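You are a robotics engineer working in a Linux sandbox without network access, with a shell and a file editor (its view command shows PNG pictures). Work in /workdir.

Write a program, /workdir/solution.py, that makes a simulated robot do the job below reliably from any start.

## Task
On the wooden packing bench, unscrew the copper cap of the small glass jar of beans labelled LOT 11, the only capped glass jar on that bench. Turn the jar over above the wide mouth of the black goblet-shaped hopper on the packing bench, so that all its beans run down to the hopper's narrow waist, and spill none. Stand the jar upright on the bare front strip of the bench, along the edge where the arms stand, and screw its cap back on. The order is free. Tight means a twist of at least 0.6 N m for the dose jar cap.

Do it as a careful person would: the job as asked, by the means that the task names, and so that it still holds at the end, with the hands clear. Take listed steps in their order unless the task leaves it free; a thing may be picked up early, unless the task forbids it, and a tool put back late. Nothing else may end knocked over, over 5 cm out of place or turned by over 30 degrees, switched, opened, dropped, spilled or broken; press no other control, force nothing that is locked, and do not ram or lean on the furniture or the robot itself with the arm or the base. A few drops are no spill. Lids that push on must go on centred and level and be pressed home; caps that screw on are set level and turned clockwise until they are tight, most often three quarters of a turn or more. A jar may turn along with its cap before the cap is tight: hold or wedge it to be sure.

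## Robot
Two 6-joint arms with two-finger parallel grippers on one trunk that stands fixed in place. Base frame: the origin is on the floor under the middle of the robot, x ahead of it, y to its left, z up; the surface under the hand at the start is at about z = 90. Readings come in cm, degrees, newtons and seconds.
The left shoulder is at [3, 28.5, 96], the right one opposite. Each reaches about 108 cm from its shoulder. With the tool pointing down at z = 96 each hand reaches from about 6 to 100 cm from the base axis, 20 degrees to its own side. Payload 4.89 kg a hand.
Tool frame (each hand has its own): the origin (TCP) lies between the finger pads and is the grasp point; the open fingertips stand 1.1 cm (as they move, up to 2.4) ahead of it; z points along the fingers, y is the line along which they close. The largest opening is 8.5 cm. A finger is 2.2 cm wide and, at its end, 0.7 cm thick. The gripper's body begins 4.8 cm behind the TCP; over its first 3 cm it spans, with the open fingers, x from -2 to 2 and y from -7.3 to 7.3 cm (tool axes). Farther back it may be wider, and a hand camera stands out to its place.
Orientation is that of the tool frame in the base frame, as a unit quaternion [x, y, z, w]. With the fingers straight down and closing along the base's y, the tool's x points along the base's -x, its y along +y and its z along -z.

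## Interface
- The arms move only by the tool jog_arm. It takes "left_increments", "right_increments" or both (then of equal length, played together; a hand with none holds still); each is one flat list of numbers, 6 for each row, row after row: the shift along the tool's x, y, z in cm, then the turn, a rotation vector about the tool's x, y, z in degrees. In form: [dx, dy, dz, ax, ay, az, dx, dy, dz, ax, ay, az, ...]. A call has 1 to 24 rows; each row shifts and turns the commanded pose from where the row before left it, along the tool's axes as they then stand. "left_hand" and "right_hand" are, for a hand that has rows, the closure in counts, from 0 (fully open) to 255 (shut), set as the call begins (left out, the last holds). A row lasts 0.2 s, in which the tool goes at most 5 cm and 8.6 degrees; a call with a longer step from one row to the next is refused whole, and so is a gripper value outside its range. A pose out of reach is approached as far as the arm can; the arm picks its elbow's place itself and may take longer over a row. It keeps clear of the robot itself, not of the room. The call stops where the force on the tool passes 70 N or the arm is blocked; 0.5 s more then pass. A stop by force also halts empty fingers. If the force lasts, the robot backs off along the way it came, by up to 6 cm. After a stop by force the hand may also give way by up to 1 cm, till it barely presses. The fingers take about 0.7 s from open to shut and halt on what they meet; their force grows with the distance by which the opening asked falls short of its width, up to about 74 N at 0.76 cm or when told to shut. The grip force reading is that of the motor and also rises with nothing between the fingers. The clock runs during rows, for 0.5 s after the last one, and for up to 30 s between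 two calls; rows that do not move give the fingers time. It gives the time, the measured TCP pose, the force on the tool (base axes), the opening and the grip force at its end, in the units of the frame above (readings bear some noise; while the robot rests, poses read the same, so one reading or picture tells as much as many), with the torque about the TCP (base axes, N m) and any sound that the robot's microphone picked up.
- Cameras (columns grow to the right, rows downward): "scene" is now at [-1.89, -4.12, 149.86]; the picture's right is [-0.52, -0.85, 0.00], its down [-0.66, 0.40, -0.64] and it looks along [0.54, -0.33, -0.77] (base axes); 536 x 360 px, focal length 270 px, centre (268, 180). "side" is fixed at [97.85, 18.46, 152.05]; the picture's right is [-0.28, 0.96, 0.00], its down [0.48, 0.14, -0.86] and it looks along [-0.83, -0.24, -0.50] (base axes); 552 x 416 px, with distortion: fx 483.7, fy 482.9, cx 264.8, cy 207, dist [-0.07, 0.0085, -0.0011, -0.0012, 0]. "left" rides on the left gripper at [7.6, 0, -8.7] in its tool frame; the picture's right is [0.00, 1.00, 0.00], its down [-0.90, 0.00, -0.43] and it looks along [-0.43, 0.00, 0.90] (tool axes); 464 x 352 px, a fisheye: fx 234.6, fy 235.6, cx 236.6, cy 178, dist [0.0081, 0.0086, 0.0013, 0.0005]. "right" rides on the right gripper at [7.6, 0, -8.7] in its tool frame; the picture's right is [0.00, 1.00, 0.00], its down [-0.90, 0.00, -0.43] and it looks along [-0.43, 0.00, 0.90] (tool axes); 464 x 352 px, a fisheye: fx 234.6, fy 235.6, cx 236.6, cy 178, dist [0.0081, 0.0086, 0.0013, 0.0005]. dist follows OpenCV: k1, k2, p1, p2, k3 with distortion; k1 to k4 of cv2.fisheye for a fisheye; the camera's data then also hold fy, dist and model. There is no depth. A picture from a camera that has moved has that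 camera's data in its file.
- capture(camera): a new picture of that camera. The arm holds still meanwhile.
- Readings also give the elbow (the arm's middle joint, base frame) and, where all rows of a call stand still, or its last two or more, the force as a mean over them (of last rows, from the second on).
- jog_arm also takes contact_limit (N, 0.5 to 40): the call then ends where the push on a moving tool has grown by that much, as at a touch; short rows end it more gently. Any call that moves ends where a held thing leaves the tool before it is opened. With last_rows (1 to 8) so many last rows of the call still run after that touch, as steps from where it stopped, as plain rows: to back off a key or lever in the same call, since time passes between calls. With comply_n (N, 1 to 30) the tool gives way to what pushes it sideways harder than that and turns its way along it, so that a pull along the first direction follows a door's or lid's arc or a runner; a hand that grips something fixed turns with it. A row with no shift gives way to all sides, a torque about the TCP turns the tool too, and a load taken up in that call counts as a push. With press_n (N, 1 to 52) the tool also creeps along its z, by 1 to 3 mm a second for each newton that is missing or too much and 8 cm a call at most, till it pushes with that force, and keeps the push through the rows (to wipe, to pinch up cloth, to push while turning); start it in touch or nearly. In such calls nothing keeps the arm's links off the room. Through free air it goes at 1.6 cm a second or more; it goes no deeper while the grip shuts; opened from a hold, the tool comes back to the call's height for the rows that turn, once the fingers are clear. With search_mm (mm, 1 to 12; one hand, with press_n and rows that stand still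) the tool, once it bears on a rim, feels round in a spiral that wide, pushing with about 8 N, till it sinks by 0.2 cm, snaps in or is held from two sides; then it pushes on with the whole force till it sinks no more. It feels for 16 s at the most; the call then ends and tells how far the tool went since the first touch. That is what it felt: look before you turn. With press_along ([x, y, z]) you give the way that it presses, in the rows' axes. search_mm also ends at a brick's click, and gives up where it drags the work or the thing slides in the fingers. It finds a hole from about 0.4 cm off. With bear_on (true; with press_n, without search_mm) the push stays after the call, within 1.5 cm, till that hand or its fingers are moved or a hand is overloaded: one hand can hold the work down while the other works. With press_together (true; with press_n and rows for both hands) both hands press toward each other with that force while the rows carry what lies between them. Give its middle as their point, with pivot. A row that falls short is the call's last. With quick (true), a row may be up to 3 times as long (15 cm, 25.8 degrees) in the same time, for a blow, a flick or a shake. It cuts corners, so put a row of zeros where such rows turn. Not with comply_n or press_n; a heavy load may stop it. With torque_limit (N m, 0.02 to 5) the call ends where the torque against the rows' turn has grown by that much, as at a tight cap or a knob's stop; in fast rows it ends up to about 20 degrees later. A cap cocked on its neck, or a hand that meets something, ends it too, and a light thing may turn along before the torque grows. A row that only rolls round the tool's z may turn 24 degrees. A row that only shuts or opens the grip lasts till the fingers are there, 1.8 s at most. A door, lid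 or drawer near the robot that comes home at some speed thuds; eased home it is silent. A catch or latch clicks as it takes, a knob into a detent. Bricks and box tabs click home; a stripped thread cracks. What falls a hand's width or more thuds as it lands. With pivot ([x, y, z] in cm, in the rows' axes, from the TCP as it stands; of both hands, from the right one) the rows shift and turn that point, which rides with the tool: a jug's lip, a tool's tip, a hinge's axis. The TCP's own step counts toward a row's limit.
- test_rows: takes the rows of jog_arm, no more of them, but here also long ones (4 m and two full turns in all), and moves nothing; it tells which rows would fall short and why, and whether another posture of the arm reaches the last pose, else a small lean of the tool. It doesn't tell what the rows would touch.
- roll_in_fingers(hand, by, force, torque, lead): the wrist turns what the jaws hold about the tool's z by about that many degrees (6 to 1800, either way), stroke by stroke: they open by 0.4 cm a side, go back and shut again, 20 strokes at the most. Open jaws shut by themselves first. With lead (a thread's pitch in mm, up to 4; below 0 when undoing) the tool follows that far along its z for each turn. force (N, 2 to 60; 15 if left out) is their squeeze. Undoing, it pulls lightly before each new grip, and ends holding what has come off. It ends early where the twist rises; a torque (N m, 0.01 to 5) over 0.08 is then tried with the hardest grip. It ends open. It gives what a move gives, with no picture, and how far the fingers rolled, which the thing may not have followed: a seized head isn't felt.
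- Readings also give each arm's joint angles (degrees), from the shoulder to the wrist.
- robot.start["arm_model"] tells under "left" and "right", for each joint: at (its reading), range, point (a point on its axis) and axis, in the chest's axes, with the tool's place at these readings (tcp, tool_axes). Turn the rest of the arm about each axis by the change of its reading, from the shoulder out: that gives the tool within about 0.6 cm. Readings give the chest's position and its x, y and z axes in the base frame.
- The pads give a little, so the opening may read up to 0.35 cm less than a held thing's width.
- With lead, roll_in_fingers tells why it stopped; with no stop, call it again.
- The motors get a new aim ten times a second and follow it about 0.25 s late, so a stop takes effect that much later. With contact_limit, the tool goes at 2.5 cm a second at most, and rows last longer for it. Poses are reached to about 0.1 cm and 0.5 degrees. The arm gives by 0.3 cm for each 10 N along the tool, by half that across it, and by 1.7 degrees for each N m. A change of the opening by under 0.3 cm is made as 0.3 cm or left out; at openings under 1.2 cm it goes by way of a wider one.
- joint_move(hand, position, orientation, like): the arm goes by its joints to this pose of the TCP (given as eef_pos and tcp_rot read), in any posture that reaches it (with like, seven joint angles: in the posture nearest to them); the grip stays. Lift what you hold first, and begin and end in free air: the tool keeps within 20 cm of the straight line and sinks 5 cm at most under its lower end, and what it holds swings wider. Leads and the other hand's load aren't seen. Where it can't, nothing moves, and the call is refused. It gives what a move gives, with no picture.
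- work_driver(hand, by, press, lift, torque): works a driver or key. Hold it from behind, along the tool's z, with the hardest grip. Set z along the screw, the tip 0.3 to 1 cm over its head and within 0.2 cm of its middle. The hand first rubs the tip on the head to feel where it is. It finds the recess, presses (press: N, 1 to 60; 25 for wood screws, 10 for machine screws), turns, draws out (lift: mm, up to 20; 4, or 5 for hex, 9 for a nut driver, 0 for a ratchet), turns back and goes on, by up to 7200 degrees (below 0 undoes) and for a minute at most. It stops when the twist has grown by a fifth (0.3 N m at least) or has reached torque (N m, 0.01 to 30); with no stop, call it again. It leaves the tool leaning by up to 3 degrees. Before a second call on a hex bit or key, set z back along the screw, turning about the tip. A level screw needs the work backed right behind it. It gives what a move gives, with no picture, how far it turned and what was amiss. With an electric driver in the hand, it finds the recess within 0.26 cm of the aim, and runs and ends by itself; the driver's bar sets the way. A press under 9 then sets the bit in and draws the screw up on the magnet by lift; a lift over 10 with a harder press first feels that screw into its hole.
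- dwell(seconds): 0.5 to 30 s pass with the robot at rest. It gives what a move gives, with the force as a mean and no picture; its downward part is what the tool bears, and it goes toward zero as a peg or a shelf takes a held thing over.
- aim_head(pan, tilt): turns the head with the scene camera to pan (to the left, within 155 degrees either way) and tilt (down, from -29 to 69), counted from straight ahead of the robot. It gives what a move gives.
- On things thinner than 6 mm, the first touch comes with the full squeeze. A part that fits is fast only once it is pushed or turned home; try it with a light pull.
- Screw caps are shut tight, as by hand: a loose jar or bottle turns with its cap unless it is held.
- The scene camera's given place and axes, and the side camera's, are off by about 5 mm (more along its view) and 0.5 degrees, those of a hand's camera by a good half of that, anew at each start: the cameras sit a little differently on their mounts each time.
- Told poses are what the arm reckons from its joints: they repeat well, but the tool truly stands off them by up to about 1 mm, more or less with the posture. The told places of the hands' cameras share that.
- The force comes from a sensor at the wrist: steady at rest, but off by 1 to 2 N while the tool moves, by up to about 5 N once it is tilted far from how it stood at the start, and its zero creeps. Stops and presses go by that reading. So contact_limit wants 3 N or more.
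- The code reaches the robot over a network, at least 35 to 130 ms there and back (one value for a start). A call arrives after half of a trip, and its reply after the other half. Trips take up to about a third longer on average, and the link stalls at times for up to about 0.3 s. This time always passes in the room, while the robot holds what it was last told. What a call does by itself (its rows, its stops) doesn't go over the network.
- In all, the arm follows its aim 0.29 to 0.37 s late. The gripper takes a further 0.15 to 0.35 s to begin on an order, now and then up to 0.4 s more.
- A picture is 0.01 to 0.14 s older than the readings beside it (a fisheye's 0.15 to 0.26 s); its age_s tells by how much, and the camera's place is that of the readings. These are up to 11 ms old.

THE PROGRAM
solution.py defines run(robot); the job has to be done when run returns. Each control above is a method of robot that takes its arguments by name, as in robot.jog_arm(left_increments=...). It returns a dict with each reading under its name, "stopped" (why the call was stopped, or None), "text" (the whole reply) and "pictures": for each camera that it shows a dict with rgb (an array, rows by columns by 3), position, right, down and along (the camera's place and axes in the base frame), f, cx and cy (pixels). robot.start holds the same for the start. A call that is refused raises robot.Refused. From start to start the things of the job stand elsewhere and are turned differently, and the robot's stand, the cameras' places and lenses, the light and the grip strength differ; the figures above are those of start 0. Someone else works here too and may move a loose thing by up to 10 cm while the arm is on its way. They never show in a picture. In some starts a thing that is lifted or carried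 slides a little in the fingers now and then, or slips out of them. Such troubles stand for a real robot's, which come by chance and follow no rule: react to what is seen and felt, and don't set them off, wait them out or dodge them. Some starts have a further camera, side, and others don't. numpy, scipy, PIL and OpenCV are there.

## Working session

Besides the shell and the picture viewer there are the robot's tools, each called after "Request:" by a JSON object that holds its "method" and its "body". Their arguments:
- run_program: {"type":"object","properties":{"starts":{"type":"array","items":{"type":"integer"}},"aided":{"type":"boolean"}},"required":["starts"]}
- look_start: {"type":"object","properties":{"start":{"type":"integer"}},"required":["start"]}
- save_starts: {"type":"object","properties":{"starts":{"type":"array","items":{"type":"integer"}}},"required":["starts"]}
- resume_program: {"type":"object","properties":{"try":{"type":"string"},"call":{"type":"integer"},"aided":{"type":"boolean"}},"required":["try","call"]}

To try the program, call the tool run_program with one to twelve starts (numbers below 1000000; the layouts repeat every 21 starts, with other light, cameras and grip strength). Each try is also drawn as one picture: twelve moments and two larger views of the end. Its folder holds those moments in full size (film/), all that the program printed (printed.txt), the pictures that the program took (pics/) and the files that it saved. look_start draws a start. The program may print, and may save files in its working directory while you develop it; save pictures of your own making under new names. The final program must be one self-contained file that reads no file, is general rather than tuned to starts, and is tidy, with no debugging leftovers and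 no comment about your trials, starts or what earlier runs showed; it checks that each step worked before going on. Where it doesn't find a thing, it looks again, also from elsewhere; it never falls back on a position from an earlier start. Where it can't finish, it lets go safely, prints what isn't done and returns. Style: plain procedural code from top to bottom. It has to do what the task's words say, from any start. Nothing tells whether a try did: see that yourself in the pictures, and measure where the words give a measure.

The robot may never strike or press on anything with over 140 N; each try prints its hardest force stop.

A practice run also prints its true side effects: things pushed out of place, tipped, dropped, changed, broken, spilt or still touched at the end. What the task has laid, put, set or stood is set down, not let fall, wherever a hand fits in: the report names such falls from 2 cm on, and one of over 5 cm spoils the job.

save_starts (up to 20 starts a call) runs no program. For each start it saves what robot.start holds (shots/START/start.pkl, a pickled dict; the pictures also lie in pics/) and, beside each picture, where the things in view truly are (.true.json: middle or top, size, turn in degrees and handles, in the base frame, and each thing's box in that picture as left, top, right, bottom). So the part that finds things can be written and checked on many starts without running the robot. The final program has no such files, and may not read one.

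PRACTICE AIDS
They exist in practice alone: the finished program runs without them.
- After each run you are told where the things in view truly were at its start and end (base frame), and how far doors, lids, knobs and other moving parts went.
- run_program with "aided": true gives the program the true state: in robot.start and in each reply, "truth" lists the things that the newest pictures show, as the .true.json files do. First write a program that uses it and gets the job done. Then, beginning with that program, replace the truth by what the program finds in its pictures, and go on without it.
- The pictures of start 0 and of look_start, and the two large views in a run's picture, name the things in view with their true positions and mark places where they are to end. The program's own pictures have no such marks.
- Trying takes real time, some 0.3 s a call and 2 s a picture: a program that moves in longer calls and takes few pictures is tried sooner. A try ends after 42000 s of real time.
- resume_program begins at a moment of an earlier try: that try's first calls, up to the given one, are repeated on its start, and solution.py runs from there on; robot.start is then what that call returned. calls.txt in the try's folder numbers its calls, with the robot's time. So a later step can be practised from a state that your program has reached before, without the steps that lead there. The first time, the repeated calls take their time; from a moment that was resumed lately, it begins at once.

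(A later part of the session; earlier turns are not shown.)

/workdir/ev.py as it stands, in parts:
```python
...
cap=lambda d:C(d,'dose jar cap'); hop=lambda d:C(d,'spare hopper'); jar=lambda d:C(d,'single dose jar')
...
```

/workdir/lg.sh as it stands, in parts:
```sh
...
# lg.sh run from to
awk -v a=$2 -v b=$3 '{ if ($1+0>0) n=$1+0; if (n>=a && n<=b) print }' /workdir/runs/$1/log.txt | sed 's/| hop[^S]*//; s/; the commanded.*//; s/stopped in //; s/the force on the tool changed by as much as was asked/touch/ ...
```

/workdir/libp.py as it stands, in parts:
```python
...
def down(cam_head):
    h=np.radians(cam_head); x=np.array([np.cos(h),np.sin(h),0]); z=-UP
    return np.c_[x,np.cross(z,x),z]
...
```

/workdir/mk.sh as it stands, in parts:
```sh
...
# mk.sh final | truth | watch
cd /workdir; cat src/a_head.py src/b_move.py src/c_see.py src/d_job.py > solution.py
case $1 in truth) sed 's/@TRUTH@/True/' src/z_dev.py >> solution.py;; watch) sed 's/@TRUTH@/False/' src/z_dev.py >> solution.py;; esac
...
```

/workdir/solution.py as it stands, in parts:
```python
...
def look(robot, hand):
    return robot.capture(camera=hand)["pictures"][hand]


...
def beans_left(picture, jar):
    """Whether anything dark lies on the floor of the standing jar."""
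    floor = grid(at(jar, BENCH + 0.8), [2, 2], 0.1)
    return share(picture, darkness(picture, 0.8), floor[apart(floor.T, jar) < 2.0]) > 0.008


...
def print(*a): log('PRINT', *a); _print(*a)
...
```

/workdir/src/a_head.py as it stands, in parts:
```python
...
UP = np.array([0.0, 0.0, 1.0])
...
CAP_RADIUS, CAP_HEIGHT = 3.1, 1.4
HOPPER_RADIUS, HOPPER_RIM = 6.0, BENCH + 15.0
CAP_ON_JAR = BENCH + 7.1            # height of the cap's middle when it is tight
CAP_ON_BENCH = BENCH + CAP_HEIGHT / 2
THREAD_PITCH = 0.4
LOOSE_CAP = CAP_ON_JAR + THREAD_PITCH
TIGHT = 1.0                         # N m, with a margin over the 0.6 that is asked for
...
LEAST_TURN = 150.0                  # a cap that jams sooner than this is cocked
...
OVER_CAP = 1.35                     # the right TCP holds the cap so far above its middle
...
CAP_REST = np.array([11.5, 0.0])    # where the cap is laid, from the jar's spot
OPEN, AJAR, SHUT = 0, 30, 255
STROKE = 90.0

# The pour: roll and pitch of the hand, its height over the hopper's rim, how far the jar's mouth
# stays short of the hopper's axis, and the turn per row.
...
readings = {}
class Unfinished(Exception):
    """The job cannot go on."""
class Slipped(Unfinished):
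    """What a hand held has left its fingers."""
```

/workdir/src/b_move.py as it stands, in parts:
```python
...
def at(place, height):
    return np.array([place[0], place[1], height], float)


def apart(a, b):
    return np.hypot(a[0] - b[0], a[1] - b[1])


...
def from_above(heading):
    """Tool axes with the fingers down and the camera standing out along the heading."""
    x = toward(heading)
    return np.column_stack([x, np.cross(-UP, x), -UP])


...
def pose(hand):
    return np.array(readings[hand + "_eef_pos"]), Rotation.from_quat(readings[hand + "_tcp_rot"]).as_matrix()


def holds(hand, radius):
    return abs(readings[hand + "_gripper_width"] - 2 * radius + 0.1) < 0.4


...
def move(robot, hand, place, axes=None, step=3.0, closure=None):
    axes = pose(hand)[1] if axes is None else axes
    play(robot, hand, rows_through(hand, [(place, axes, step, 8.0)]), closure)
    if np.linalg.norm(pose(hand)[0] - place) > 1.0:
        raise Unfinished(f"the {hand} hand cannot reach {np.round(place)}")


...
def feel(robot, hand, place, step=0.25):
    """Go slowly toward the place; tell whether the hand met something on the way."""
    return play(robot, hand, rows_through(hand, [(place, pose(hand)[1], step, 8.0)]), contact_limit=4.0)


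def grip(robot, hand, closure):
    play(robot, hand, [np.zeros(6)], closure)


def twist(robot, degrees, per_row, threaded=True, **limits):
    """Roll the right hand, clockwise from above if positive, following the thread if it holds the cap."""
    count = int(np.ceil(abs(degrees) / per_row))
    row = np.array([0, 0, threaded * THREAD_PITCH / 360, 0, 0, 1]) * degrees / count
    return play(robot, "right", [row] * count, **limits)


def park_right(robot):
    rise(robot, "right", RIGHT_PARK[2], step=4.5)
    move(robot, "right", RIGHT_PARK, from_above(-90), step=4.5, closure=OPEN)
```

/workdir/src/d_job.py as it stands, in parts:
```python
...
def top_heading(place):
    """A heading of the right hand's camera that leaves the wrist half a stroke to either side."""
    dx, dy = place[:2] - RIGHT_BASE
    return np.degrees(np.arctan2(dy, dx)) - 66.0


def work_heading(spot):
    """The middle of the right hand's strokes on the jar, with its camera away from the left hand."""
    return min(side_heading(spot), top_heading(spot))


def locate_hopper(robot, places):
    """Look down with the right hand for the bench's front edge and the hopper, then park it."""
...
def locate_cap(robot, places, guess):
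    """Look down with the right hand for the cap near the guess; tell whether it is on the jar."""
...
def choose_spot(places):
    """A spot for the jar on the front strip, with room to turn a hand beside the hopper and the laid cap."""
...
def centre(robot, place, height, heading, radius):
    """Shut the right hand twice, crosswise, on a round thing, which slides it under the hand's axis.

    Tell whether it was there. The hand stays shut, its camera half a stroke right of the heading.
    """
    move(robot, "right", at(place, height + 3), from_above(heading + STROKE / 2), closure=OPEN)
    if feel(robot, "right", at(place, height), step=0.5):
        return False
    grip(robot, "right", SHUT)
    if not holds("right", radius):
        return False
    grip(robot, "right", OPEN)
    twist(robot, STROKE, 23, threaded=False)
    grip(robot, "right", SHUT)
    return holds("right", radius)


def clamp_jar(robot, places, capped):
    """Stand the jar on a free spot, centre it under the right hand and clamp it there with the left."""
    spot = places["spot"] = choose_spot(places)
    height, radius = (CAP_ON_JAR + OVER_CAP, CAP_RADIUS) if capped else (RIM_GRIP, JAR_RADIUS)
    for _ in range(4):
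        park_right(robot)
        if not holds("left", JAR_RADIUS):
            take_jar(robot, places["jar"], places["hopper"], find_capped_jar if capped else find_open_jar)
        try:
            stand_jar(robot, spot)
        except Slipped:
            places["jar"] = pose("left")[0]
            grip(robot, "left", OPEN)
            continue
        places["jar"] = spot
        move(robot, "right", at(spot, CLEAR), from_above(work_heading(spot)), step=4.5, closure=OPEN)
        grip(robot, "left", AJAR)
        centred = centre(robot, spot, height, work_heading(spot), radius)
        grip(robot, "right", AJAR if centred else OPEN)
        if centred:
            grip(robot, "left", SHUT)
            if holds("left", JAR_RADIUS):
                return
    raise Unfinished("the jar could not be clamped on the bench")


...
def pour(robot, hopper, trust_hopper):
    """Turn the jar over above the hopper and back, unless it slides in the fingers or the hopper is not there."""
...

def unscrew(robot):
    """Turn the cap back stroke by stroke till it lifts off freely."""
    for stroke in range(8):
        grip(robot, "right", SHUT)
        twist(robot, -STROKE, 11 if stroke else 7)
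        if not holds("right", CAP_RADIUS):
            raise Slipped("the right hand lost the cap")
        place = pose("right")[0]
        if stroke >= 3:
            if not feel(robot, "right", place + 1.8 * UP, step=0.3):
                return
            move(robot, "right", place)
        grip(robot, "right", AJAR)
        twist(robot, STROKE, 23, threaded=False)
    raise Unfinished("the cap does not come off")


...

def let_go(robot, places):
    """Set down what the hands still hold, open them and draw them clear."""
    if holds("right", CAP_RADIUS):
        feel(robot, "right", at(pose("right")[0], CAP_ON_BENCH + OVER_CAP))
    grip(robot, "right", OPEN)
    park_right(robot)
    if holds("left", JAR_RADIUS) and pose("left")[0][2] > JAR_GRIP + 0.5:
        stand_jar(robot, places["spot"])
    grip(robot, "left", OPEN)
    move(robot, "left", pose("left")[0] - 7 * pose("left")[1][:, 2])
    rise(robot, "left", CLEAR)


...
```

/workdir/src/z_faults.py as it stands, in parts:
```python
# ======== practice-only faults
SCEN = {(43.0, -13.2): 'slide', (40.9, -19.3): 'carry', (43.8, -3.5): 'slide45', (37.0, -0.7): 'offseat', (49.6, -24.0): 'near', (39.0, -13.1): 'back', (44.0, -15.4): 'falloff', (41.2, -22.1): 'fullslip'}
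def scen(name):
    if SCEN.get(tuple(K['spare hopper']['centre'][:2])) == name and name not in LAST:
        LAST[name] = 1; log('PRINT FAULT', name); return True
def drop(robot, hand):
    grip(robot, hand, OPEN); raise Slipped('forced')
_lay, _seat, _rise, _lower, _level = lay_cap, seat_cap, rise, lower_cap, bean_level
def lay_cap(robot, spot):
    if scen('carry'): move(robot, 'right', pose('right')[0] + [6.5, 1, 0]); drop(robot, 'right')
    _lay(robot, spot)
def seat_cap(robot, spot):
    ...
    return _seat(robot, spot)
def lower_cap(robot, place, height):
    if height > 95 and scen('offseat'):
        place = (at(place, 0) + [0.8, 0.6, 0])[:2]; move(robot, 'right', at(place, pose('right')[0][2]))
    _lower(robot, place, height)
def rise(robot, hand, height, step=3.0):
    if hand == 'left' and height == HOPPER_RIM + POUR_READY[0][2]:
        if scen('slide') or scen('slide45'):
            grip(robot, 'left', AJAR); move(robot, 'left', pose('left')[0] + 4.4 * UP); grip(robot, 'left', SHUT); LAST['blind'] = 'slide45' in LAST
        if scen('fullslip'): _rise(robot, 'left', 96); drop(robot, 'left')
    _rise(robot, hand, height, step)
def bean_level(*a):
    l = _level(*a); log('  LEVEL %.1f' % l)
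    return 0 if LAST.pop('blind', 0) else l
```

```bash
cd /workdir && r=96; n=$(grep -n FAULT runs/021_start$r/log.txt | cut -d: -f1); sed -n "$((n+5)),\$p" runs/021_start$r/log.txt | sed 's/| hop [^S]*//; s/; the commanded.*//; s/<close_jar//; s/<seat_cap//g; s/<clamp_jar//; s/stopped in //; s/the force on the tool changed by as much as was asked/touch/; s/ Tz [^|]*//; s/ rel \[[^]]*\]//2' | cut -c1-215 | grep -v "^  File\|^    "
```

```text
103 t203.4 move r [34.93  8.08 98.84] F [-0.2, -0.5, -0.1]| jar [34.8, 8.0, 93.8] y92.0 t0 rel [ 0.35  0.   -0.03] w5.24 | cap [34.8, 8.0, 97.4] y158.0 t0 w7.56 
104 t205.4 grip r [34.92  8.08 98.86] F [0.1, -0.4, -0.2]| jar [34.8, 8.0, 93.8] y92.0 t0 rel [ 0.35 -0.   -0.02] w5.24 | cap [34.8, 8.0, 97.4] y158.0 t0 w6.21 
105 t206.5 feel<lower_cap<lower_cap r [34.92  8.07 98.86] F [0.1, -0.2, 0.3]| jar [34.8, 8.0, 93.8] y92.0 t0 rel [ 0.35 -0.01 -0.02] w5.24 | cap [34.8, 8.0, 97.4] y158.0 t0 w6.21 STOP row 3 (right hand): touch
106 t207.8 grip<drop r [34.92  8.07 98.86] F [-0.2, -0.4, -0.5]| jar [34.8, 8.0, 93.8] y92.0 t0 rel [ 0.35 -0.   -0.02] w5.24 | cap [34.8, 8.0, 97.4] y158.0 t0 w8.53 
107 t208.8 grip r [34.92  8.07 98.86] F [-0.2, -0.3, -0.5]| jar [34.8, 8.0, 93.8] y92.0 t0 rel [ 0.35 -0.   -0.02] w5.24 | cap [34.8, 8.0, 97.4] y158.0 t0 w8.53 
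108 t210.3 move<rise<rise<locate_cap r [ 34.9    8.02 108.01] F [0.0, -0.2, -0.5]| jar [34.8, 8.0, 93.8] y92.0 t0 rel [ 0.35 -0.   -0.02] w5.24 | cap [34.8, 8.0, 97.4] y158.0 t0 w8.53 
109 t211.4 move<locate_cap r [ 34.94   8.06 107.98] F [-0.3, -0.5, -0.4]| jar [34.8, 8.0, 93.8] y92.0 t0 rel [ 0.35 -0.   -0.02] w5.24 | cap [34.8, 8.0, 97.4] y158.0 t0 w8.53 
  SEE 11 locate_cap find_cap None err None score 0.25
  SEE 12 locate_cap find_cap [35.2   8.12 97.5 ] err [0.4  0.12] score 0.62
111 t213.3 move<rise<rise<park_right r [ 34.9    8.06 121.99] F [0.2, 0.1, -0.4]| jar [34.8, 8.0, 93.8] y92.0 t0 rel [ 0.35 -0.   -0.02] w5.24 | cap [34.8, 8.0, 97.4] y158.0 t0 w8.53 
112 t216.8 move<park_right r [ 35.96 -51.92 122.02] F [-0.6, 0.3, -0.5]| jar [34.8, 8.0, 93.8] y92.0 t0 rel [ 0.35  0.   -0.03] w5.24 | cap [34.8, 8.0, 97.4] y158.0 t0 w8.53 
113 t217.9 move<rise<rise<stand_jar l [34.74  8.02 95.43] F [-0.8, 1.0, -1.7]| jar [34.8, 8.0, 95.7] y92.0 t0 rel [ 0.28 -0.   -0.02] w5.24 | cap [34.8, 8.0, 99.4] y158.0 t0 w8.53 
114 t218.9 move<stand_jar l [34.84  8.02 95.41] F [-0.8, 1.0, -1.7]| jar [34.9, 8.0, 95.7] y92.0 t0 rel [ 0.3  -0.   -0.02] w5.24 | cap [34.9, 8.0, 99.4] y158.0 t0 w8.53 
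115 t221.6 feel<stand_jar l [34.88  7.99 93.47] F [-1.1, 1.0, 0.1]| jar [35.0, 8.0, 93.8] y91.0 t0 rel [ 0.35 -0.05  0.01] w5.24 | cap [35.0, 8.0, 97.4] y158.0 t0 w8.53 STOP row 10 (left hand): touch
116 t223.1 grip<stand_jar l [34.87  7.99 93.47] F [-1.3, 1.3, -0.2]| jar [34.9, 8.0, 93.7] y91.0 t0 rel [ 0.23 -0.02 -0.04] w7.53 | cap [34.9, 8.0, 97.4] y157.0 t0 w8.53 
117 t224.0 move<stand_jar l [34.87  7.99 93.38] F [-1.2, 1.4, -0.2]| jar [34.9, 8.0, 93.7] y91.0 t0 rel [ 0.31 -0.02 -0.07] w7.53 | cap [34.9, 8.0, 97.4] y157.0 t0 w8.53 
118 t226.2 grip<stand_jar l [34.86  7.99 93.38] F [-1.3, 1.4, 0.0]| jar [35.0, 8.0, 93.8] y91.0 t0 rel [ 0.44 -0.06 -0.  ] w5.24 | cap [35.0, 8.0, 97.4] y157.0 t0 w8.53 
119 t229.9 move r [ 34.86   8.01 113.96] F [-0.3, -0.7, -0.1]| jar [35.0, 8.0, 93.8] y91.0 t0 rel [ 0.44 -0.04  0.01] w5.24 | cap [35.0, 8.0, 97.4] y157.0 t0 w8.53 
120 t231.2 grip l [34.86  8.   93.38] F [-1.2, 1.3, -0.2]| jar [34.9, 8.0, 93.7] y91.0 t0 rel [ 0.32 -0.01 -0.06] w7.48 | cap [34.9, 8.0, 97.4] y157.0 t0 w8.53 
121 t233.1 move<centre r [ 34.83   7.96 101.46] F [0.2, -0.6, 0.8]| jar [34.9, 8.0, 93.7] y91.0 t0 rel [ 0.32 -0.01 -0.06] w7.48 | cap [34.9, 8.0, 97.4] y157.0 t0 w8.53 
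122 t235.3 feel<centre r [34.88  8.   98.53] F [-0.2, -0.2, 0.3]| jar [34.9, 8.0, 93.7] y91.0 t0 rel [ 0.32 -0.   -0.05] w7.48 | cap [34.9, 8.0, 97.4] y157.0 t0 w8.53 
123 t237.6 grip<centre r [34.89  8.   98.56] F [-0.2, -0.7, 2.8]| jar [34.9, 8.0, 93.7] y91.0 t0 rel [ 0.32 -0.02 -0.05] w7.48 | cap [34.9, 8.0, 97.4] y157.0 t0 w6.21 
124 t239.0 grip<centre r [34.87  7.98 98.45] F [0.2, -0.6, 0.6]| jar [34.9, 8.0, 93.7] y91.0 t0 rel [ 0.32 -0.02 -0.05] w7.48 | cap [34.9, 8.0, 97.4] y157.0 t0 w8.53 
125 t240.5 twist<centre r [34.87  7.97 98.46] F [-0.1, -0.5, 0.1]| jar [34.9, 8.0, 93.7] y91.0 t0 rel [ 0.32 -0.02 -0.05] w7.48 | cap [34.9, 8.0, 97.4] y157.0 t0 w8.53 
126 t242.7 grip<centre r [34.85  7.96 98.5 ] F [-0.3, -0.4, -0.1]| jar [34.8, 8.0, 93.7] y91.0 t0 rel [ 0.29  0.02 -0.15] w7.48 | cap [34.8, 8.0, 97.4] y157.0 t0 w6.21 
127 t244.0 grip r [34.85  7.96 98.5 ] F [0.0, -0.6, 0.1]| jar [34.8, 8.0, 93.7] y91.0 t0 rel [ 0.29  0.02 -0.15] w7.48 | cap [34.8, 8.0, 97.4] y157.0 t0 w7.48 
128 t246.4 grip l [34.84  8.01 93.38] F [-1.5, 1.6, -0.2]| jar [34.9, 8.0, 93.8] y91.0 t0 rel [ 0.42 -0.01 -0.07] w5.24 | cap [34.9, 8.0, 97.4] y158.0 t0 w7.48 
129 t248.6 grip<unscrew r [34.88  7.97 98.51] F [0.7, -0.1, -0.1]| jar [34.8, 8.0, 93.8] y91.0 t0 rel [ 0.39  0.02 -0.15] w5.24 | cap [34.8, 8.0, 97.4] y158.0 t0 w6.21 
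130 t252.6 twist<unscrew r [34.83  8.12 98.57] F [-1.1, 4.4, -0.9]| jar [34.7, 8.2, 93.8] y175.0 t1 rel [ 0.15 -0.03 -0.43] w5.32 | cap [34.7, 8.1, 97.4] y-116.0 t1 w6.21 
131 t254.1 grip<unscrew r [34.87  8.   98.65] F [-0.3, -0.3, -0.3]| jar [34.6, 8.1, 93.8] y171.0 t0 rel [ 0.2   0.01 -0.38] w5.32 | cap [34.6, 8.1, 97.4] y-120.0 t0 w7.48 
132 t255.6 twist<unscrew r [34.85  7.99 98.65] F [-0.2, -0.2, -0.3]| jar [34.6, 8.1, 93.8] y171.0 t0 rel [ 0.2   0.01 -0.38] w5.32 | cap [34.6, 8.1, 97.4] y-120.0 t0 w7.48 
133 t257.8 grip<unscrew r [34.77  7.97 98.71] F [-4.0, -3.2, 2.7]| jar [34.6, 8.2, 93.8] y171.0 t0 rel [ 0.15  0.   -0.45] w5.32 | cap [34.7, 8.2, 97.4] y-120.0 t0 w6.21 
134 t261.0 twist<unscrew r [34.71  8.15 98.74] F [-3.1, 5.2, 0.2]| jar [34.5, 8.1, 93.8] y-101.0 t1 rel [ 0.12 -0.01 -0.59] w5.32 | cap [34.5, 8.1, 97.4] y-32.0 t1 w6.21 
135 t263.6 grip<unscrew r [34.67  8.26 98.71] F [0.4, -0.5, -0.3]| jar [34.4, 8.2, 93.8] y-102.0 t0 rel [ 0.16  0.02 -0.59] w5.29 | cap [34.4, 8.2, 97.4] y-33.0 t0 w7.56 
136 t265.1 twist<unscrew r [34.86  7.96 98.73] F [-0.1, -0.6, -0.1]| jar [34.4, 8.2, 93.8] y-102.0 t0 rel [ 0.16  0.02 -0.59] w5.29 | cap [34.4, 8.2, 97.4] y-33.0 t0 w7.56 
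137 t267.3 grip<unscrew r [34.69  7.92 98.83] F [-7.1, -2.9, 2.7]| jar [34.5, 8.3, 93.8] y-102.0 t0 rel [ 0.13 -0.03 -0.6 ] w5.29 | cap [34.5, 8.3, 97.4] y-33.0 t0 w6.21 
138 t270.7 twist<unscrew r [34.67  8.35 98.87] F [-7.1, 12.6, 1.6]| jar [33.9, 8.2, 93.8] y-24.0 t1 rel [-0.11 -0.06 -1.37] w5.21 | cap [34.0, 8.1, 97.5] y45.0 t1 w6.21 
139 t273.5 grip<unscrew r [34.54  8.64 98.85] F [0.0, -0.6, -0.2]| jar [33.7, 8.5, 93.8] y-26.0 t1 rel [-0.11 -0.05 -1.36] w5.21 | cap [33.7, 8.5, 97.4] y43.0 t1 w7.53 
140 t275.2 twist<unscrew r [34.81  7.91 98.79] F [-1.9, -2.6, -0.7]| jar [33.7, 8.5, 93.8] y-26.0 t1 rel [-0.12 -0.   -1.34] w5.21 | cap [33.8, 8.5, 97.4] y35.0 t1 w7.56 
141 t277.4 grip<unscrew r [34.43  7.88 99.08] F [-14.3, -7.8, 8.8]| jar [34.0, 8.6, 93.8] y-26.0 t1 rel [-0.11 -0.01 -1.27] w5.21 | cap [34.0, 8.7, 97.4] y35.0 t1 w6.16 
142 t280.5 twist<unscrew r [34.93  8.61 99.21] F [2.1, 20.4, 3.9]| jar [33.2, 8.2, 93.9] y36.0 t3 rel [-0.31  0.   -1.88] w5.56 | cap [33.4, 8.1, 97.5] y105.0 t3 w6.08 
143 t281.6 feel<unscrew r [34.93  8.61 99.21] F [-0.2, 0.3, -0.1]| jar [33.2, 8.2, 93.9] y36.0 t3 rel [-0.3   0.01 -1.87] w5.59 | cap [33.4, 8.1, 97.5] y105.0 t3 w6.08 STOP row 2 (right hand): touch
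144 t282.5 move<unscrew r [34.93  8.6  99.21] F [-0.2, -0.3, -0.2]| jar [33.2, 8.2, 93.9] y36.0 t3 rel [-0.31 -0.   -1.88] w5.59 | cap [33.4, 8.1, 97.5] y105.0 t3 w6.08 
145 t283.9 grip<unscrew r [34.93  8.6  99.21] F [-0.2, -0.5, -0.1]| jar [33.2, 8.2, 93.9] y35.0 t3 rel [-0.31  0.   -1.88] w5.59 | cap [33.4, 8.1, 97.6] y104.0 t3 w7.53 
146 t285.4 twist<unscrew r [34.59  8.44 99.27] F [-11.6, -5.8, 2.7]| jar [33.5, 8.4, 93.9] y34.0 t4 rel [-0.35 -0.01 -1.87] w5.64 | cap [33.8, 8.3, 97.5] y16.0 t4 w7.67 
147 t287.5 grip<unscrew r [ 33.6    8.17 101.31] F [-4.1, -3.1, 14.3]| jar [34.3, 8.6, 94.3] y35.0 t13 rel [-0.27 -0.03 -2.09] w5.59 | cap [35.1, 8.5, 97.7] y9.0 t13 w0.00 STOP row 1 (right hand): the force on the t
PRINT Stopped early: the right arm was stopped: row 1 (right hand): the force on the tool passed its limit at 74 N (the readings are from after the stop)
148 t289.8 grip<let_go r [ 33.59   8.25 101.26] F [0.1, -0.5, 0.0]| jar [34.2, 8.5, 94.2] y35.0 t12 rel [-0.31  0.05 -2.04] w5.59 | cap [34.9, 8.5, 97.7] y8.0 t12 w8.53 
149 t291.6 move<rise<rise<park_right<let_go r [ 33.49   8.26 121.68] F [0.2, -0.2, -0.5]| jar [34.2, 8.6, 94.2] y35.0 t12 rel [-0.33 -0.04 -2.07] w5.59 | cap [34.9, 8.5, 97.7] y8.0 t12 w8.53 
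150 t295.1 move<park_right<let_go r [ 36.1  -52.01 122.  ] F [0.1, -0.3, -0.1]| jar [34.2, 8.6, 94.2] y35.0 t12 rel [-0.33 -0.04 -2.07] w5.59 | cap [34.9, 8.5, 97.7] y8.0 t12 w8.53 
151 t296.4 grip<let_go l [36.14  7.89 93.89] F [-1.1, 1.2, -0.5]| jar [34.2, 8.6, 94.2] y35.0 t11 rel [-0.31 -0.04 -2.07] w8.53 | cap [34.9, 8.6, 97.7] y8.0 t11 w8.53 
152 t297.7 move<let_go l [29.87 10.17 95.94] F [-0.7, 1.0, -1.6]| jar [27.3, 10.7, 95.0] y36.0 t18 rel [-1.67  0.29 -2.21] w8.53 | cap [28.3, 10.5, 98.4] y9.0 t18 w8.53 
153 t299.9 move<rise<rise<let_go l [ 29.87  10.07 113.96] F [-0.8, 1.4, -1.5]| jar [27.3, 10.7, 113.0] y36.0 t18 rel [-1.71  0.19 -2.23] w8.53 | cap [28.3, 10.4, 116.4] y9.0 t18 w8.53 
PRINT Not done: screw the cap on.
```

```bash
cd /workdir && f(){ sed 's/| hop [^S]*//; s/; the commanded.*//; s/<close_jar//;s/<open_jar//; s/stopped in //; s/the force on the tool changed by as much as was asked/touch/; s/ rel \[[^]]*\]//g; s/ w[0-9.]*//g' | cut -c1-180; }; echo 96; grep "twist<unscrew\|feel<unscrew" runs/021_start96/log.txt | f; echo 64; grep "twist<unscrew\|feel<unscrew\|drop" runs/019_start64/log.txt | f; grep -i "sound\|click\|crack" runs/021_start96/calls.txt | head -5; sed -n 130,131p runs/021_start96/calls.txt | cut -c1-400
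```

```text
96
34 t63.6 twist<unscrew r [34.88  8.   98.62] F [0.5, -0.4, -0.4] Tz -0.05  | jar [34.9, 8.0, 93.8] y93.0 t0 | cap [34.9, 8.0, 97.2] y-178.0 t0 
36 t66.6 twist<unscrew r [34.88  8.   98.63] F [0.0, -0.2, 0.1] Tz 0.0  | jar [34.9, 8.0, 93.8] y93.0 t0 | cap [34.9, 8.0, 97.2] y-178.0 t0 
38 t71.3 twist<unscrew r [34.88  7.99 98.75] F [0.7, -0.3, 0.1] Tz -0.05  | jar [34.9, 8.0, 93.8] y93.0 t0 | cap [34.9, 8.0, 97.3] y-88.0 t0 
40 t74.3 twist<unscrew r [34.86  7.98 98.76] F [0.3, -0.7, -0.6] Tz 0.0  | jar [34.9, 8.0, 93.8] y93.0 t0 | cap [34.9, 8.0, 97.3] y-88.0 t0 
42 t79.0 twist<unscrew r [34.9   8.02 98.89] F [0.7, -1.3, 2.5] Tz -0.05  | jar [34.9, 8.0, 93.8] y93.0 t0 | cap [34.9, 8.0, 97.4] y2.0 t0 
44 t82.3 twist<unscrew r [34.86  8.   98.8 ] F [0.1, 0.1, -0.4] Tz 0.01  | jar [34.9, 8.0, 93.8] y93.0 t0 | cap [34.9, 8.0, 97.4] y2.0 t0 
46 t87.0 twist<unscrew r [34.84  8.   98.83] F [0.1, 0.0, 0.2] Tz 0.0  | jar [34.9, 8.0, 93.8] y93.0 t0 | cap [34.8, 8.0, 97.4] y92.0 t0 
47 t88.9 feel<unscrew r [ 34.85   8.01 100.68] F [0.0, -0.3, -0.7] Tz 0.0  | jar [34.9, 8.0, 93.8] y93.0 t0 | cap [34.8, 8.0, 99.3] y92.0 t0 
130 t252.6 twist<unscrew r [34.83  8.12 98.57] F [-1.1, 4.4, -0.9] Tz -1.82  | jar [34.7, 8.2, 93.8] y175.0 t1 | cap [34.7, 8.1, 97.4] y-116.0 t1 
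132 t255.6 twist<unscrew r [34.85  7.99 98.65] F [-0.2, -0.2, -0.3] Tz 0.01  | jar [34.6, 8.1, 93.8] y171.0 t0 | cap [34.6, 8.1, 97.4] y-120.0 t0 
134 t261.0 twist<unscrew r [34.71  8.15 98.74] F [-3.1, 5.2, 0.2] Tz -0.72  | jar [34.5, 8.1, 93.8] y-101.0 t1 | cap [34.5, 8.1, 97.4] y-32.0 t1 
136 t265.1 twist<unscrew r [34.86  7.96 98.73] F [-0.1, -0.6, -0.1] Tz 0.01  | jar [34.4, 8.2, 93.8] y-102.0 t0 | cap [34.4, 8.2, 97.4] y-33.0 t0 
138 t270.7 twist<unscrew r [34.67  8.35 98.87] F [-7.1, 12.6, 1.6] Tz -1.09  | jar [33.9, 8.2, 93.8] y-24.0 t1 | cap [34.0, 8.1, 97.5] y45.0 t1 
140 t275.2 twist<unscrew r [34.81  7.91 98.79] F [-1.9, -2.6, -0.7] Tz 0.11  | jar [33.7, 8.5, 93.8] y-26.0 t1 | cap [33.8, 8.5, 97.4] y35.0 t1 
142 t280.5 twist<unscrew r [34.93  8.61 99.21] F [2.1, 20.4, 3.9] Tz -1.96  | jar [33.2, 8.2, 93.9] y36.0 t3 | cap [33.4, 8.1, 97.5] y105.0 t3 
143 t281.6 feel<unscrew r [34.93  8.61 99.21] F [-0.2, 0.3, -0.1] Tz -0.19  | jar [33.2, 8.2, 93.9] y36.0 t3 | cap [33.4, 8.1, 97.5] y105.0 t3 STOP row 2 (right hand): touch
146 t285.4 twist<unscrew r [34.59  8.44 99.27] F [-11.6, -5.8, 2.7] Tz 0.11  | jar [33.5, 8.4, 93.9] y34.0 t4 | cap [33.8, 8.3, 97.5] y16.0 t4 
64
34 t61.6 twist<unscrew r [34.95  7.96 98.62] F [-0.7, 1.6, -1.4] Tz -0.09  | jar [34.9, 8.0, 93.8] y86.0 t0 | cap [34.9, 8.0, 97.2] y176.0 t0 
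36 t64.6 twist<unscrew r [34.94  7.96 98.61] F [0.1, 0.2, -0.3] Tz -0.02  | jar [34.9, 8.0, 93.8] y86.0 t0 | cap [34.9, 8.0, 97.2] y177.0 t0 
38 t69.4 twist<unscrew r [34.91  7.96 98.75] F [0.5, 0.1, 2.6] Tz -0.08  | jar [34.9, 8.0, 93.8] y86.0 t0 | cap [34.9, 8.0, 97.3] y-93.0 t0 
40 t72.1 twist<unscrew r [34.93  7.95 98.65] F [-0.5, 0.2, -0.1] Tz -0.01  | jar [34.9, 8.0, 93.8] y86.0 t0 | cap [34.9, 8.0, 97.3] y-93.0 t0 
42 t76.8 twist<unscrew r [34.91  7.96 98.78] F [-0.3, 0.0, 0.2] Tz -0.03  | jar [34.9, 8.0, 93.8] y86.0 t0 | cap [34.9, 8.0, 97.4] y-4.0 t0 
44 t79.6 twist<unscrew r [34.9   7.95 98.79] F [-0.5, 0.4, -0.1] Tz -0.02  | jar [34.9, 8.0, 93.8] y86.0 t0 | cap [34.9, 8.0, 97.4] y-3.0 t0 
46 t84.1 twist<unscrew r [34.93  7.93 98.91] F [-0.2, 0.2, -0.4] Tz -0.03  | jar [34.9, 8.0, 93.8] y86.0 t0 | cap [34.9, 8.0, 97.5] y87.0 t0 
47 t86.0 feel<unscrew r [ 34.92   7.95 100.67] F [-0.4, 0.0, -0.7] Tz -0.02  | jar [34.9, 8.0, 93.8] y86.0 t0 | cap [34.9, 8.0, 99.3] y87.0 t0 
48 t87.3 grip<drop<lay_cap r [ 34.92   7.95 100.67] F [-0.1, 0.1, -0.6] Tz -0.02  | jar [34.9, 8.0, 93.8] y86.0 t0 | cap [34.9, 8.0, 97.4] y86.0 t0 
72 t132.4 twist<unscrew r [34.75  7.99 98.59] F [-2.5, 0.2, 0.0] Tz -0.02  | jar [34.7, 8.0, 93.8] y164.0 t0 | cap [34.8, 8.0, 97.5] y176.0 t0 
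74 t135.3 twist<unscrew r [34.81  8.03 98.62] F [0.2, 0.6, -0.2] Tz -0.03  | jar [34.6, 8.0, 93.8] y165.0 t0 | cap [34.7, 8.0, 97.4] y176.0 t0 
76 t139.9 twist<unscrew r [34.74  8.03 98.66] F [-3.4, -1.3, 0.0] Tz -0.02  | jar [34.7, 8.0, 93.8] y165.0 t1 | cap [34.7, 8.0, 97.5] y-94.0 t1 
78 t143.1 twist<unscrew r [34.79  8.05 98.69] F [0.6, 0.2, 0.1] Tz -0.01  | jar [34.6, 8.0, 93.8] y165.0 t0 | cap [34.7, 8.0, 97.4] y-94.0 t0 
80 t147.6 twist<unscrew r [34.85  8.04 98.8 ] F [0.4, 0.0, -0.4] Tz -0.02  | jar [34.6, 8.0, 93.8] y165.0 t0 | cap [34.7, 8.0, 97.4] y-3.0 t0 
82 t150.6 twist<unscrew r [34.84  8.04 98.81] F [0.2, 0.4, -0.1] Tz -0.01  | jar [34.6, 8.0, 93.8] y165.0 t0 | cap [34.7, 8.0, 97.4] y-3.0 t0 
84 t155.2 twist<unscrew r [34.77  8.02 98.85] F [-3.6, -1.6, 0.4] Tz -0.02  | jar [34.7, 8.0, 93.8] y165.0 t0 | cap [34.7, 8.1, 97.5] y87.0 t0 
85 t157.1 feel<unscrew r [ 34.86   8.02 100.74] F [0.1, 0.5, -0.6] Tz -0.03  | jar [34.6, 8.0, 93.8] y165.0 t0 | cap [34.8, 8.1, 99.4] y87.0 t0 
130 252.6 s jog_arm
131 254.1 s jog_arm
```

```bash
cd /workdir && python3 - <<'EOF'
d=open('src/d_job.py').read()
i,j=d.index('def unscrew'),d.index('def let_go')
d=d[:i]+'''def lower_cap(robot, place, height):
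    """Lower the cap till it bears on something near the height."""
    landed = feel(robot, "right", at(place, height + OVER_CAP - 2.5))
    if not holds("right", CAP_RADIUS):
        raise Slipped("the right hand lost the cap")
    if not landed:
        raise Unfinished("the cap met nothing to rest on")


def lay_cap(robot, spot):
    """Carry the cap from over the jar to its rest and lay it down."""
    rest = spot + CAP_REST
    rise(robot, "right", LOOSE_CAP + OVER_CAP + 1.8)
    move(robot, "right", at(rest, pose("right")[0][2]), from_above(top_heading(rest) + 20), step=2.5)
    move(robot, "right", at(rest, CAP_ON_BENCH + OVER_CAP + 1.5))
    lower_cap(robot, rest, CAP_ON_BENCH)


def pick_cap(robot, cap):
    """Grip the cap that lies on the bench; tell whether it was there."""
    rise(robot, "right", HOPPER_RIM + 3)
    move(robot, "right", at(cap, HOPPER_RIM + 3))
    return centre(robot, cap, CAP_ON_BENCH + OVER_CAP, top_heading(cap), CAP_RADIUS)


def seat_cap(robot, spot):
    """Set the cap on the jar; tell whether it went over the neck instead of stopping on the rim."""
    rise(robot, "right", LOOSE_CAP + OVER_CAP + 2.2, step=2.0)
    move(robot, "right", at(spot, pose("right")[0][2]), from_above(work_heading(spot) + STROKE / 2), step=2.5)
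    lower_cap(robot, spot, LOOSE_CAP)
    return pose("right")[0][2] < LOOSE_CAP + OVER_CAP + 0.4


def start_stroke(robot, spot, height, roll):
    """Ease the grip, roll the hand to the start of a stroke and grip the cap on the jar anew."""
    grip(robot, "right", AJAR)
    move(robot, "right", at(spot, height + OVER_CAP), from_above(work_heading(spot) + roll))
    grip(robot, "right", SHUT)
    if not holds("right", CAP_RADIUS):
        raise Slipped("the right hand lost the cap")


def unscrew(robot, spot):
    """Turn the cap back stroke by stroke till it lifts off freely."""
    for stroke in range(8):
        start_stroke(robot, spot, min(CAP_ON_JAR + stroke * STROKE_LEAD, LOOSE_CAP), -STROKE / 2)
        twist(robot, -STROKE, 11 if stroke else 7)
        if stroke >= 3 and not feel(robot, "right", pose("right")[0] + 1.8 * UP, step=0.3):
            return
    raise Unfinished("the cap does not come off")


def screw_tight(robot, spot):
    """Press the cap on lightly and turn it; tell whether it ran down its thread and then held the twist."""
    for stroke in range(7):
        start_stroke(robot, spot, max(LOOSE_CAP - stroke * STROKE_LEAD, CAP_ON_JAR), STROKE / 2)
        if stroke == 0:
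            lower_cap(robot, spot, LOOSE_CAP)
        start = pose("right")[1]
        if not twist(robot, STROKE, 6, torque_limit=0.3):
            continue
        rolled = Rotation.from_matrix(start.T @ pose("right")[1]).as_rotvec(degrees=True)[2]
        if stroke * STROKE + rolled < LEAST_TURN:
            return False
        for _ in np.arange(rolled, STROKE + 6, 4):
            twist(robot, 4, 2)
            if readings["right_torque"][2] >= TIGHT:
                return True
    return False


# ---------------------------------------------------------------- the job

def open_jar(robot, places):
    """Unscrew the cap and lay it on the bench."""
    for attempt in range(3):
        clamp_jar(robot, places, capped=True)
        spot = places["spot"]
        try:
            if attempt:
                screw_tight(robot, spot)    # a cap that fell back on the neck may bind if turned back at once
            unscrew(robot, spot)
            lay_cap(robot, spot)
        except Slipped as slip:
            print(f"Trying again: {slip}.")
        grip(robot, "right", OPEN)
        if not locate_cap(robot, places, pose("right")[0]):
            return
    raise Unfinished("the cap stays on the jar")


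def empty_jar(robot, places):
    """Pour till the jar, clamped on the strip again, shows no beans; tell whether it came to that."""
    for attempt in range(6):
        park_right(robot)
        locate_hopper(robot, places)
        try:
            pour(robot, places["hopper"], trust_hopper=attempt > 1)
        except Slipped as slip:
            print(f"Trying again: {slip}.")
            places["jar"] = pose("left")[0]
            grip(robot, "left", OPEN)
        clamp_jar(robot, places, capped=False)
        rise(robot, "right", HOPPER_RIM + 3)
        if not beans_left(look(robot, "left"), places["spot"]):
            return True
    return False


def close_jar(robot, places):
    """Fetch the cap, set it on the jar and screw it tight; one that sits badly goes back to the bench first."""
    guess = places["cap"]
    for attempt in range(4):
        on_jar = locate_cap(robot, places, guess)
        if attempt or on_jar or apart(choose_spot(places), places["spot"]) > 1.5:
            clamp_jar(robot, places, capped=on_jar)
        spot = places["spot"]
        try:
            if on_jar or pick_cap(robot, places["cap"]):
                if on_jar or seat_cap(robot, spot):
                    if screw_tight(robot, spot):
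                        grip(robot, "right", OPEN)
                        return
                    unscrew(robot, spot)
                lay_cap(robot, spot)
        except Slipped as slip:
            print(f"Trying again: {slip}.")
        grip(robot, "right", OPEN)
        guess = pose("right")[0]
    raise Unfinished("the cap does not go on tight")


'''+d[j:]
d=d.replace('''        except Slipped:
            places["jar"] = pose("left")[0]
            grip(robot, "left", OPEN)
            continue''','''        except Slipped as slip:
            print(f"Trying again: {slip}.")
            places["jar"] = pose("left")[0]
            grip(robot, "left", OPEN)
            continue''')
d=d.replace("twist(robot, STROKE, 23, threaded=False)",'move(robot, "right", at(place, height), from_above(heading - STROKE / 2))')
open('src/d_job.py','w').write(d)
b=open('src/b_move.py').read()
b=b.replace('''def twist(robot, degrees, per_row, threaded=True, **limits):
    """Roll the right hand, clockwise from above if positive, following the thread if it holds the cap."""''','''def twist(robot, degrees, per_row, **limits):
    """Roll the right hand along the cap's thread, clockwise from above if positive."""''').replace("threaded * THREAD_PITCH","THREAD_PITCH")
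open('src/b_move.py','w').write(b)
a=open('src/a_head.py').read()
a=a.replace("STROKE = 90.0\n","STROKE = 90.0\nSTROKE_LEAD = THREAD_PITCH * STROKE / 360\n")
open('src/a_head.py','w').write(a)
z=open('src/z_faults.py').read()
z=z.replace("(43.0, -13.2): 'slide',","(43.0, -13.2): 'lift',").replace("(43.8, -3.5): 'slide45'","(43.8, -3.5): 'early'").replace("(39.0, -13.1): 'back'","(39.0, -13.1): 'lift'")
z=z.replace("def lay_cap(robot, spot):\n","def lay_cap(robot, spot):\n    if scen('lift'): drop(robot, 'right')\n")
z+='''_screw = screw_tight
def screw_tight(robot, spot):
    if scen('early'):
        start_stroke(robot, spot, LOOSE_CAP, STROKE / 2); lower_cap(robot, spot, LOOSE_CAP); twist(robot, 40, 6); return False
    return _screw(robot, spot)
'''
open('src/z_faults.py','w').write(z)
EOF
./mk.sh watch; cat src/z_faults.py >> solution.py; python3 -c "import solution"
```

```text
(no output)
```

Request:
{"method": "run_program", "body": {"starts": [96,106,109,110,116], "aided": true}}

```text
start 96: the program ran to its end; ended at 303 s after 152 calls; force stops 0; side effects: none; picture: runs/022_start96/film.png
truly, at the start (base frame, cm): single dose jar middle [43.0, 5.0, 93.7], turned 90.0 degrees; spare hopper middle [44.0, -15.4, 97.5], turned -147.0 degrees; bench edge top [37.5, 0.0, 90.0], turned -90.0 degrees; dose jar cap middle [43.0, 5.0, 97.1], turned 90.0 degrees; index card middle [58.0, -14.0, 90.1], turned -87.0 degrees; decaf stamp middle [55.0, -30.0, 93.5], turned -90.0 degrees
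truly, at the end (base frame, cm): single dose jar middle [34.9, 8.0, 93.7], turned 87.0 degrees; spare hopper middle [44.0, -15.4, 97.5], turned -147.0 degrees; bench edge top [37.5, 0.0, 90.0], turned -90.0 degrees; dose jar cap middle [34.9, 8.0, 97.1], turned -109.0 degrees; passed stamp middle [55.0, -37.5, 93.5], turned -90.0 degrees; dosing cup middle [61.0, 10.0, 93.3], turned -90.0 degrees; decaf stamp middle [55.0, -30.0, 93.5], turned -90.0 degrees; probe thermometer middle [54.9, 29.3, 90.9], turned -100.0 degrees; sample pouch middle [62.0, -68.0, 90.6]; ink pad middle [67.0, -42.0, 90.8], turned -90.0 degrees
Trying again: forced.
Done.

start 106: the program ran to its end; ended at 398 s after 191 calls; force stops 0; side effects: none; picture: runs/022_start106/film.png
truly, at the start (base frame, cm): single dose jar middle [43.0, 10.0, 93.7], turned 90.0 degrees; spare hopper middle [43.0, -13.2, 97.5], turned -99.0 degrees; bench edge top [37.5, 5.0, 90.0], turned -90.0 degrees; dose jar cap middle [43.0, 10.0, 97.1], turned 90.0 degrees; dosing cup middle [61.0, 15.0, 93.3], turned -90.0 degrees; decaf stamp middle [55.0, -25.0, 93.5], turned -90.0 degrees; index card middle [58.0, -9.0, 90.1], turned -87.0 degrees; probe thermometer middle [54.9, 34.3, 90.9], turned -100.0 degrees; roasted bean jar middle [71.0, 25.0, 95.0], turned -90.0 degrees; caddy tin middle [69.0, 3.0, 96.0], turned -90.0 degrees; passed stamp middle [55.0, -32.5, 93.5], turned -90.0 degrees; cup of grounds middle [67.0, 38.0, 93.3], turned -90.0 degrees
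truly, at the end (base frame, cm): single dose jar middle [34.8, 8.1, 93.7], turned 85.0 degrees; spare hopper middle [43.0, -13.2, 97.5], turned -99.0 degrees; bench edge top [37.5, 5.0, 90.0], turned -90.0 degrees; dose jar cap middle [34.8, 8.1, 97.1], turned -34.0 degrees; dosing cup middle [61.0, 15.0, 93.3], turned -90.0 degrees; passed stamp middle [55.0, -32.5, 93.5], turned -90.0 degrees; sample pouch middle [62.0, -63.0, 90.6]; index card middle [58.0, -9.0, 90.1], turned -87.0 degrees; decaf stamp middle [55.0, -25.0, 93.5], turned -90.0 degrees; caddy tin middle [69.0, 3.0, 96.0], turned -90.0 degrees
Trying again: forced.
Done.

start 109: the program ran to its end; ended at 382 s after 187 calls; force stops 0; side effects: none; picture: runs/022_start109/film.png
truly, at the start (base frame, cm): single dose jar middle [43.0, 10.0, 93.7], turned 90.0 degrees; spare hopper middle [43.8, -3.5, 97.5], turned 163.0 degrees; bench edge top [37.5, 5.0, 90.0], turned -90.0 degrees; dose jar cap middle [43.0, 10.0, 97.1], turned 90.0 degrees; index card middle [58.0, -9.0, 90.1], turned -87.0 degrees; decaf stamp middle [55.0, -25.0, 93.5], turned -90.0 degrees; caddy tin middle [69.0, 3.0, 96.0], turned -90.0 degrees
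truly, at the end (base frame, cm): single dose jar middle [35.5, 15.9, 93.7], turned 101.0 degrees; spare hopper middle [43.8, -3.5, 97.5], turned 163.0 degrees; bench edge top [37.5, 5.0, 90.0], turned -90.0 degrees; dose jar cap middle [35.5, 15.9, 97.1], turned -75.0 degrees; dosing cup middle [61.0, 15.0, 93.3], turned -90.0 degrees; passed stamp middle [55.0, -32.5, 93.5], turned -90.0 degrees; sample pouch middle [62.0, -63.0, 90.6]; probe thermometer middle [54.9, 34.3, 90.9], turned -100.0 degrees; decaf stamp middle [55.0, -25.0, 93.5], turned -90.0 degrees
Done.

start 110: the program ran to its end; ended at 341 s after 167 calls; force stops 0; side effects: none; picture: runs/022_start110/film.png
truly, at the start (base frame, cm): single dose jar middle [48.0, 15.0, 93.7], turned 90.0 degrees; spare hopper middle [37.0, -0.7, 97.5], turned -116.0 degrees; bench edge top [42.5, 10.0, 90.0], turned -90.0 degrees; dose jar cap middle [48.0, 15.0, 97.1], turned 90.0 degrees; decaf stamp middle [60.0, -20.0, 93.5], turned -90.0 degrees; index card middle [63.0, -4.0, 90.1], turned -87.0 degrees
truly, at the end (base frame, cm): single dose jar middle [40.6, 18.4, 93.7], turned 104.0 degrees; spare hopper middle [37.0, -0.7, 97.5], turned -116.0 degrees; bench edge top [42.5, 10.0, 90.0], turned -90.0 degrees; dose jar cap middle [40.6, 18.4, 97.1], turned -36.0 degrees; dosing cup middle [66.0, 20.0, 93.3], turned -90.0 degrees; probe thermometer middle [59.9, 39.3, 90.9], turned -100.0 degrees; index card middle [63.0, -4.0, 90.1], turned -87.0 degrees; sample pouch middle [67.0, -58.0, 90.6]
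Done.

start 116: the program ran to its end; ended at 236 s after 110 calls; force stops 0; side effects: none; picture: runs/022_start116/film.png
truly, at the start (base frame, cm): single dose jar middle [48.0, 5.0, 93.7], turned 90.0 degrees; spare hopper middle [39.0, -13.1, 97.5], turned 100.0 degrees; bench edge top [42.5, 0.0, 90.0], turned -90.0 degrees; dose jar cap middle [48.0, 5.0, 97.1], turned 90.0 degrees; decaf stamp middle [60.0, -30.0, 93.5], turned -90.0 degrees; index card middle [63.0, -14.0, 90.1], turned -87.0 degrees; passed stamp middle [60.0, -37.5, 93.5], turned -90.0 degrees
truly, at the end (base frame, cm): single dose jar middle [39.6, 8.4, 93.7], turned 86.0 degrees; spare hopper middle [39.0, -13.1, 97.5], turned 100.0 degrees; bench edge top [42.5, 0.0, 90.0], turned -90.0 degrees; dose jar cap middle [39.6, 8.4, 97.3], turned -27.0 degrees; dosing cup middle [66.0, 10.0, 93.3], turned -90.0 degrees; passed stamp middle [60.0, -37.5, 93.5], turned -90.0 degrees; probe thermometer middle [59.9, 29.3, 90.9], turned -100.0 degrees; decaf stamp middle [60.0, -30.0, 93.5], turned -90.0 degrees
Trying again: forced.
Stopped early: the right hand cannot reach [40.  8. 99.].
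Not done: unscrew the cap, empty the jar, stand the jar on the strip, screw the cap on.
```

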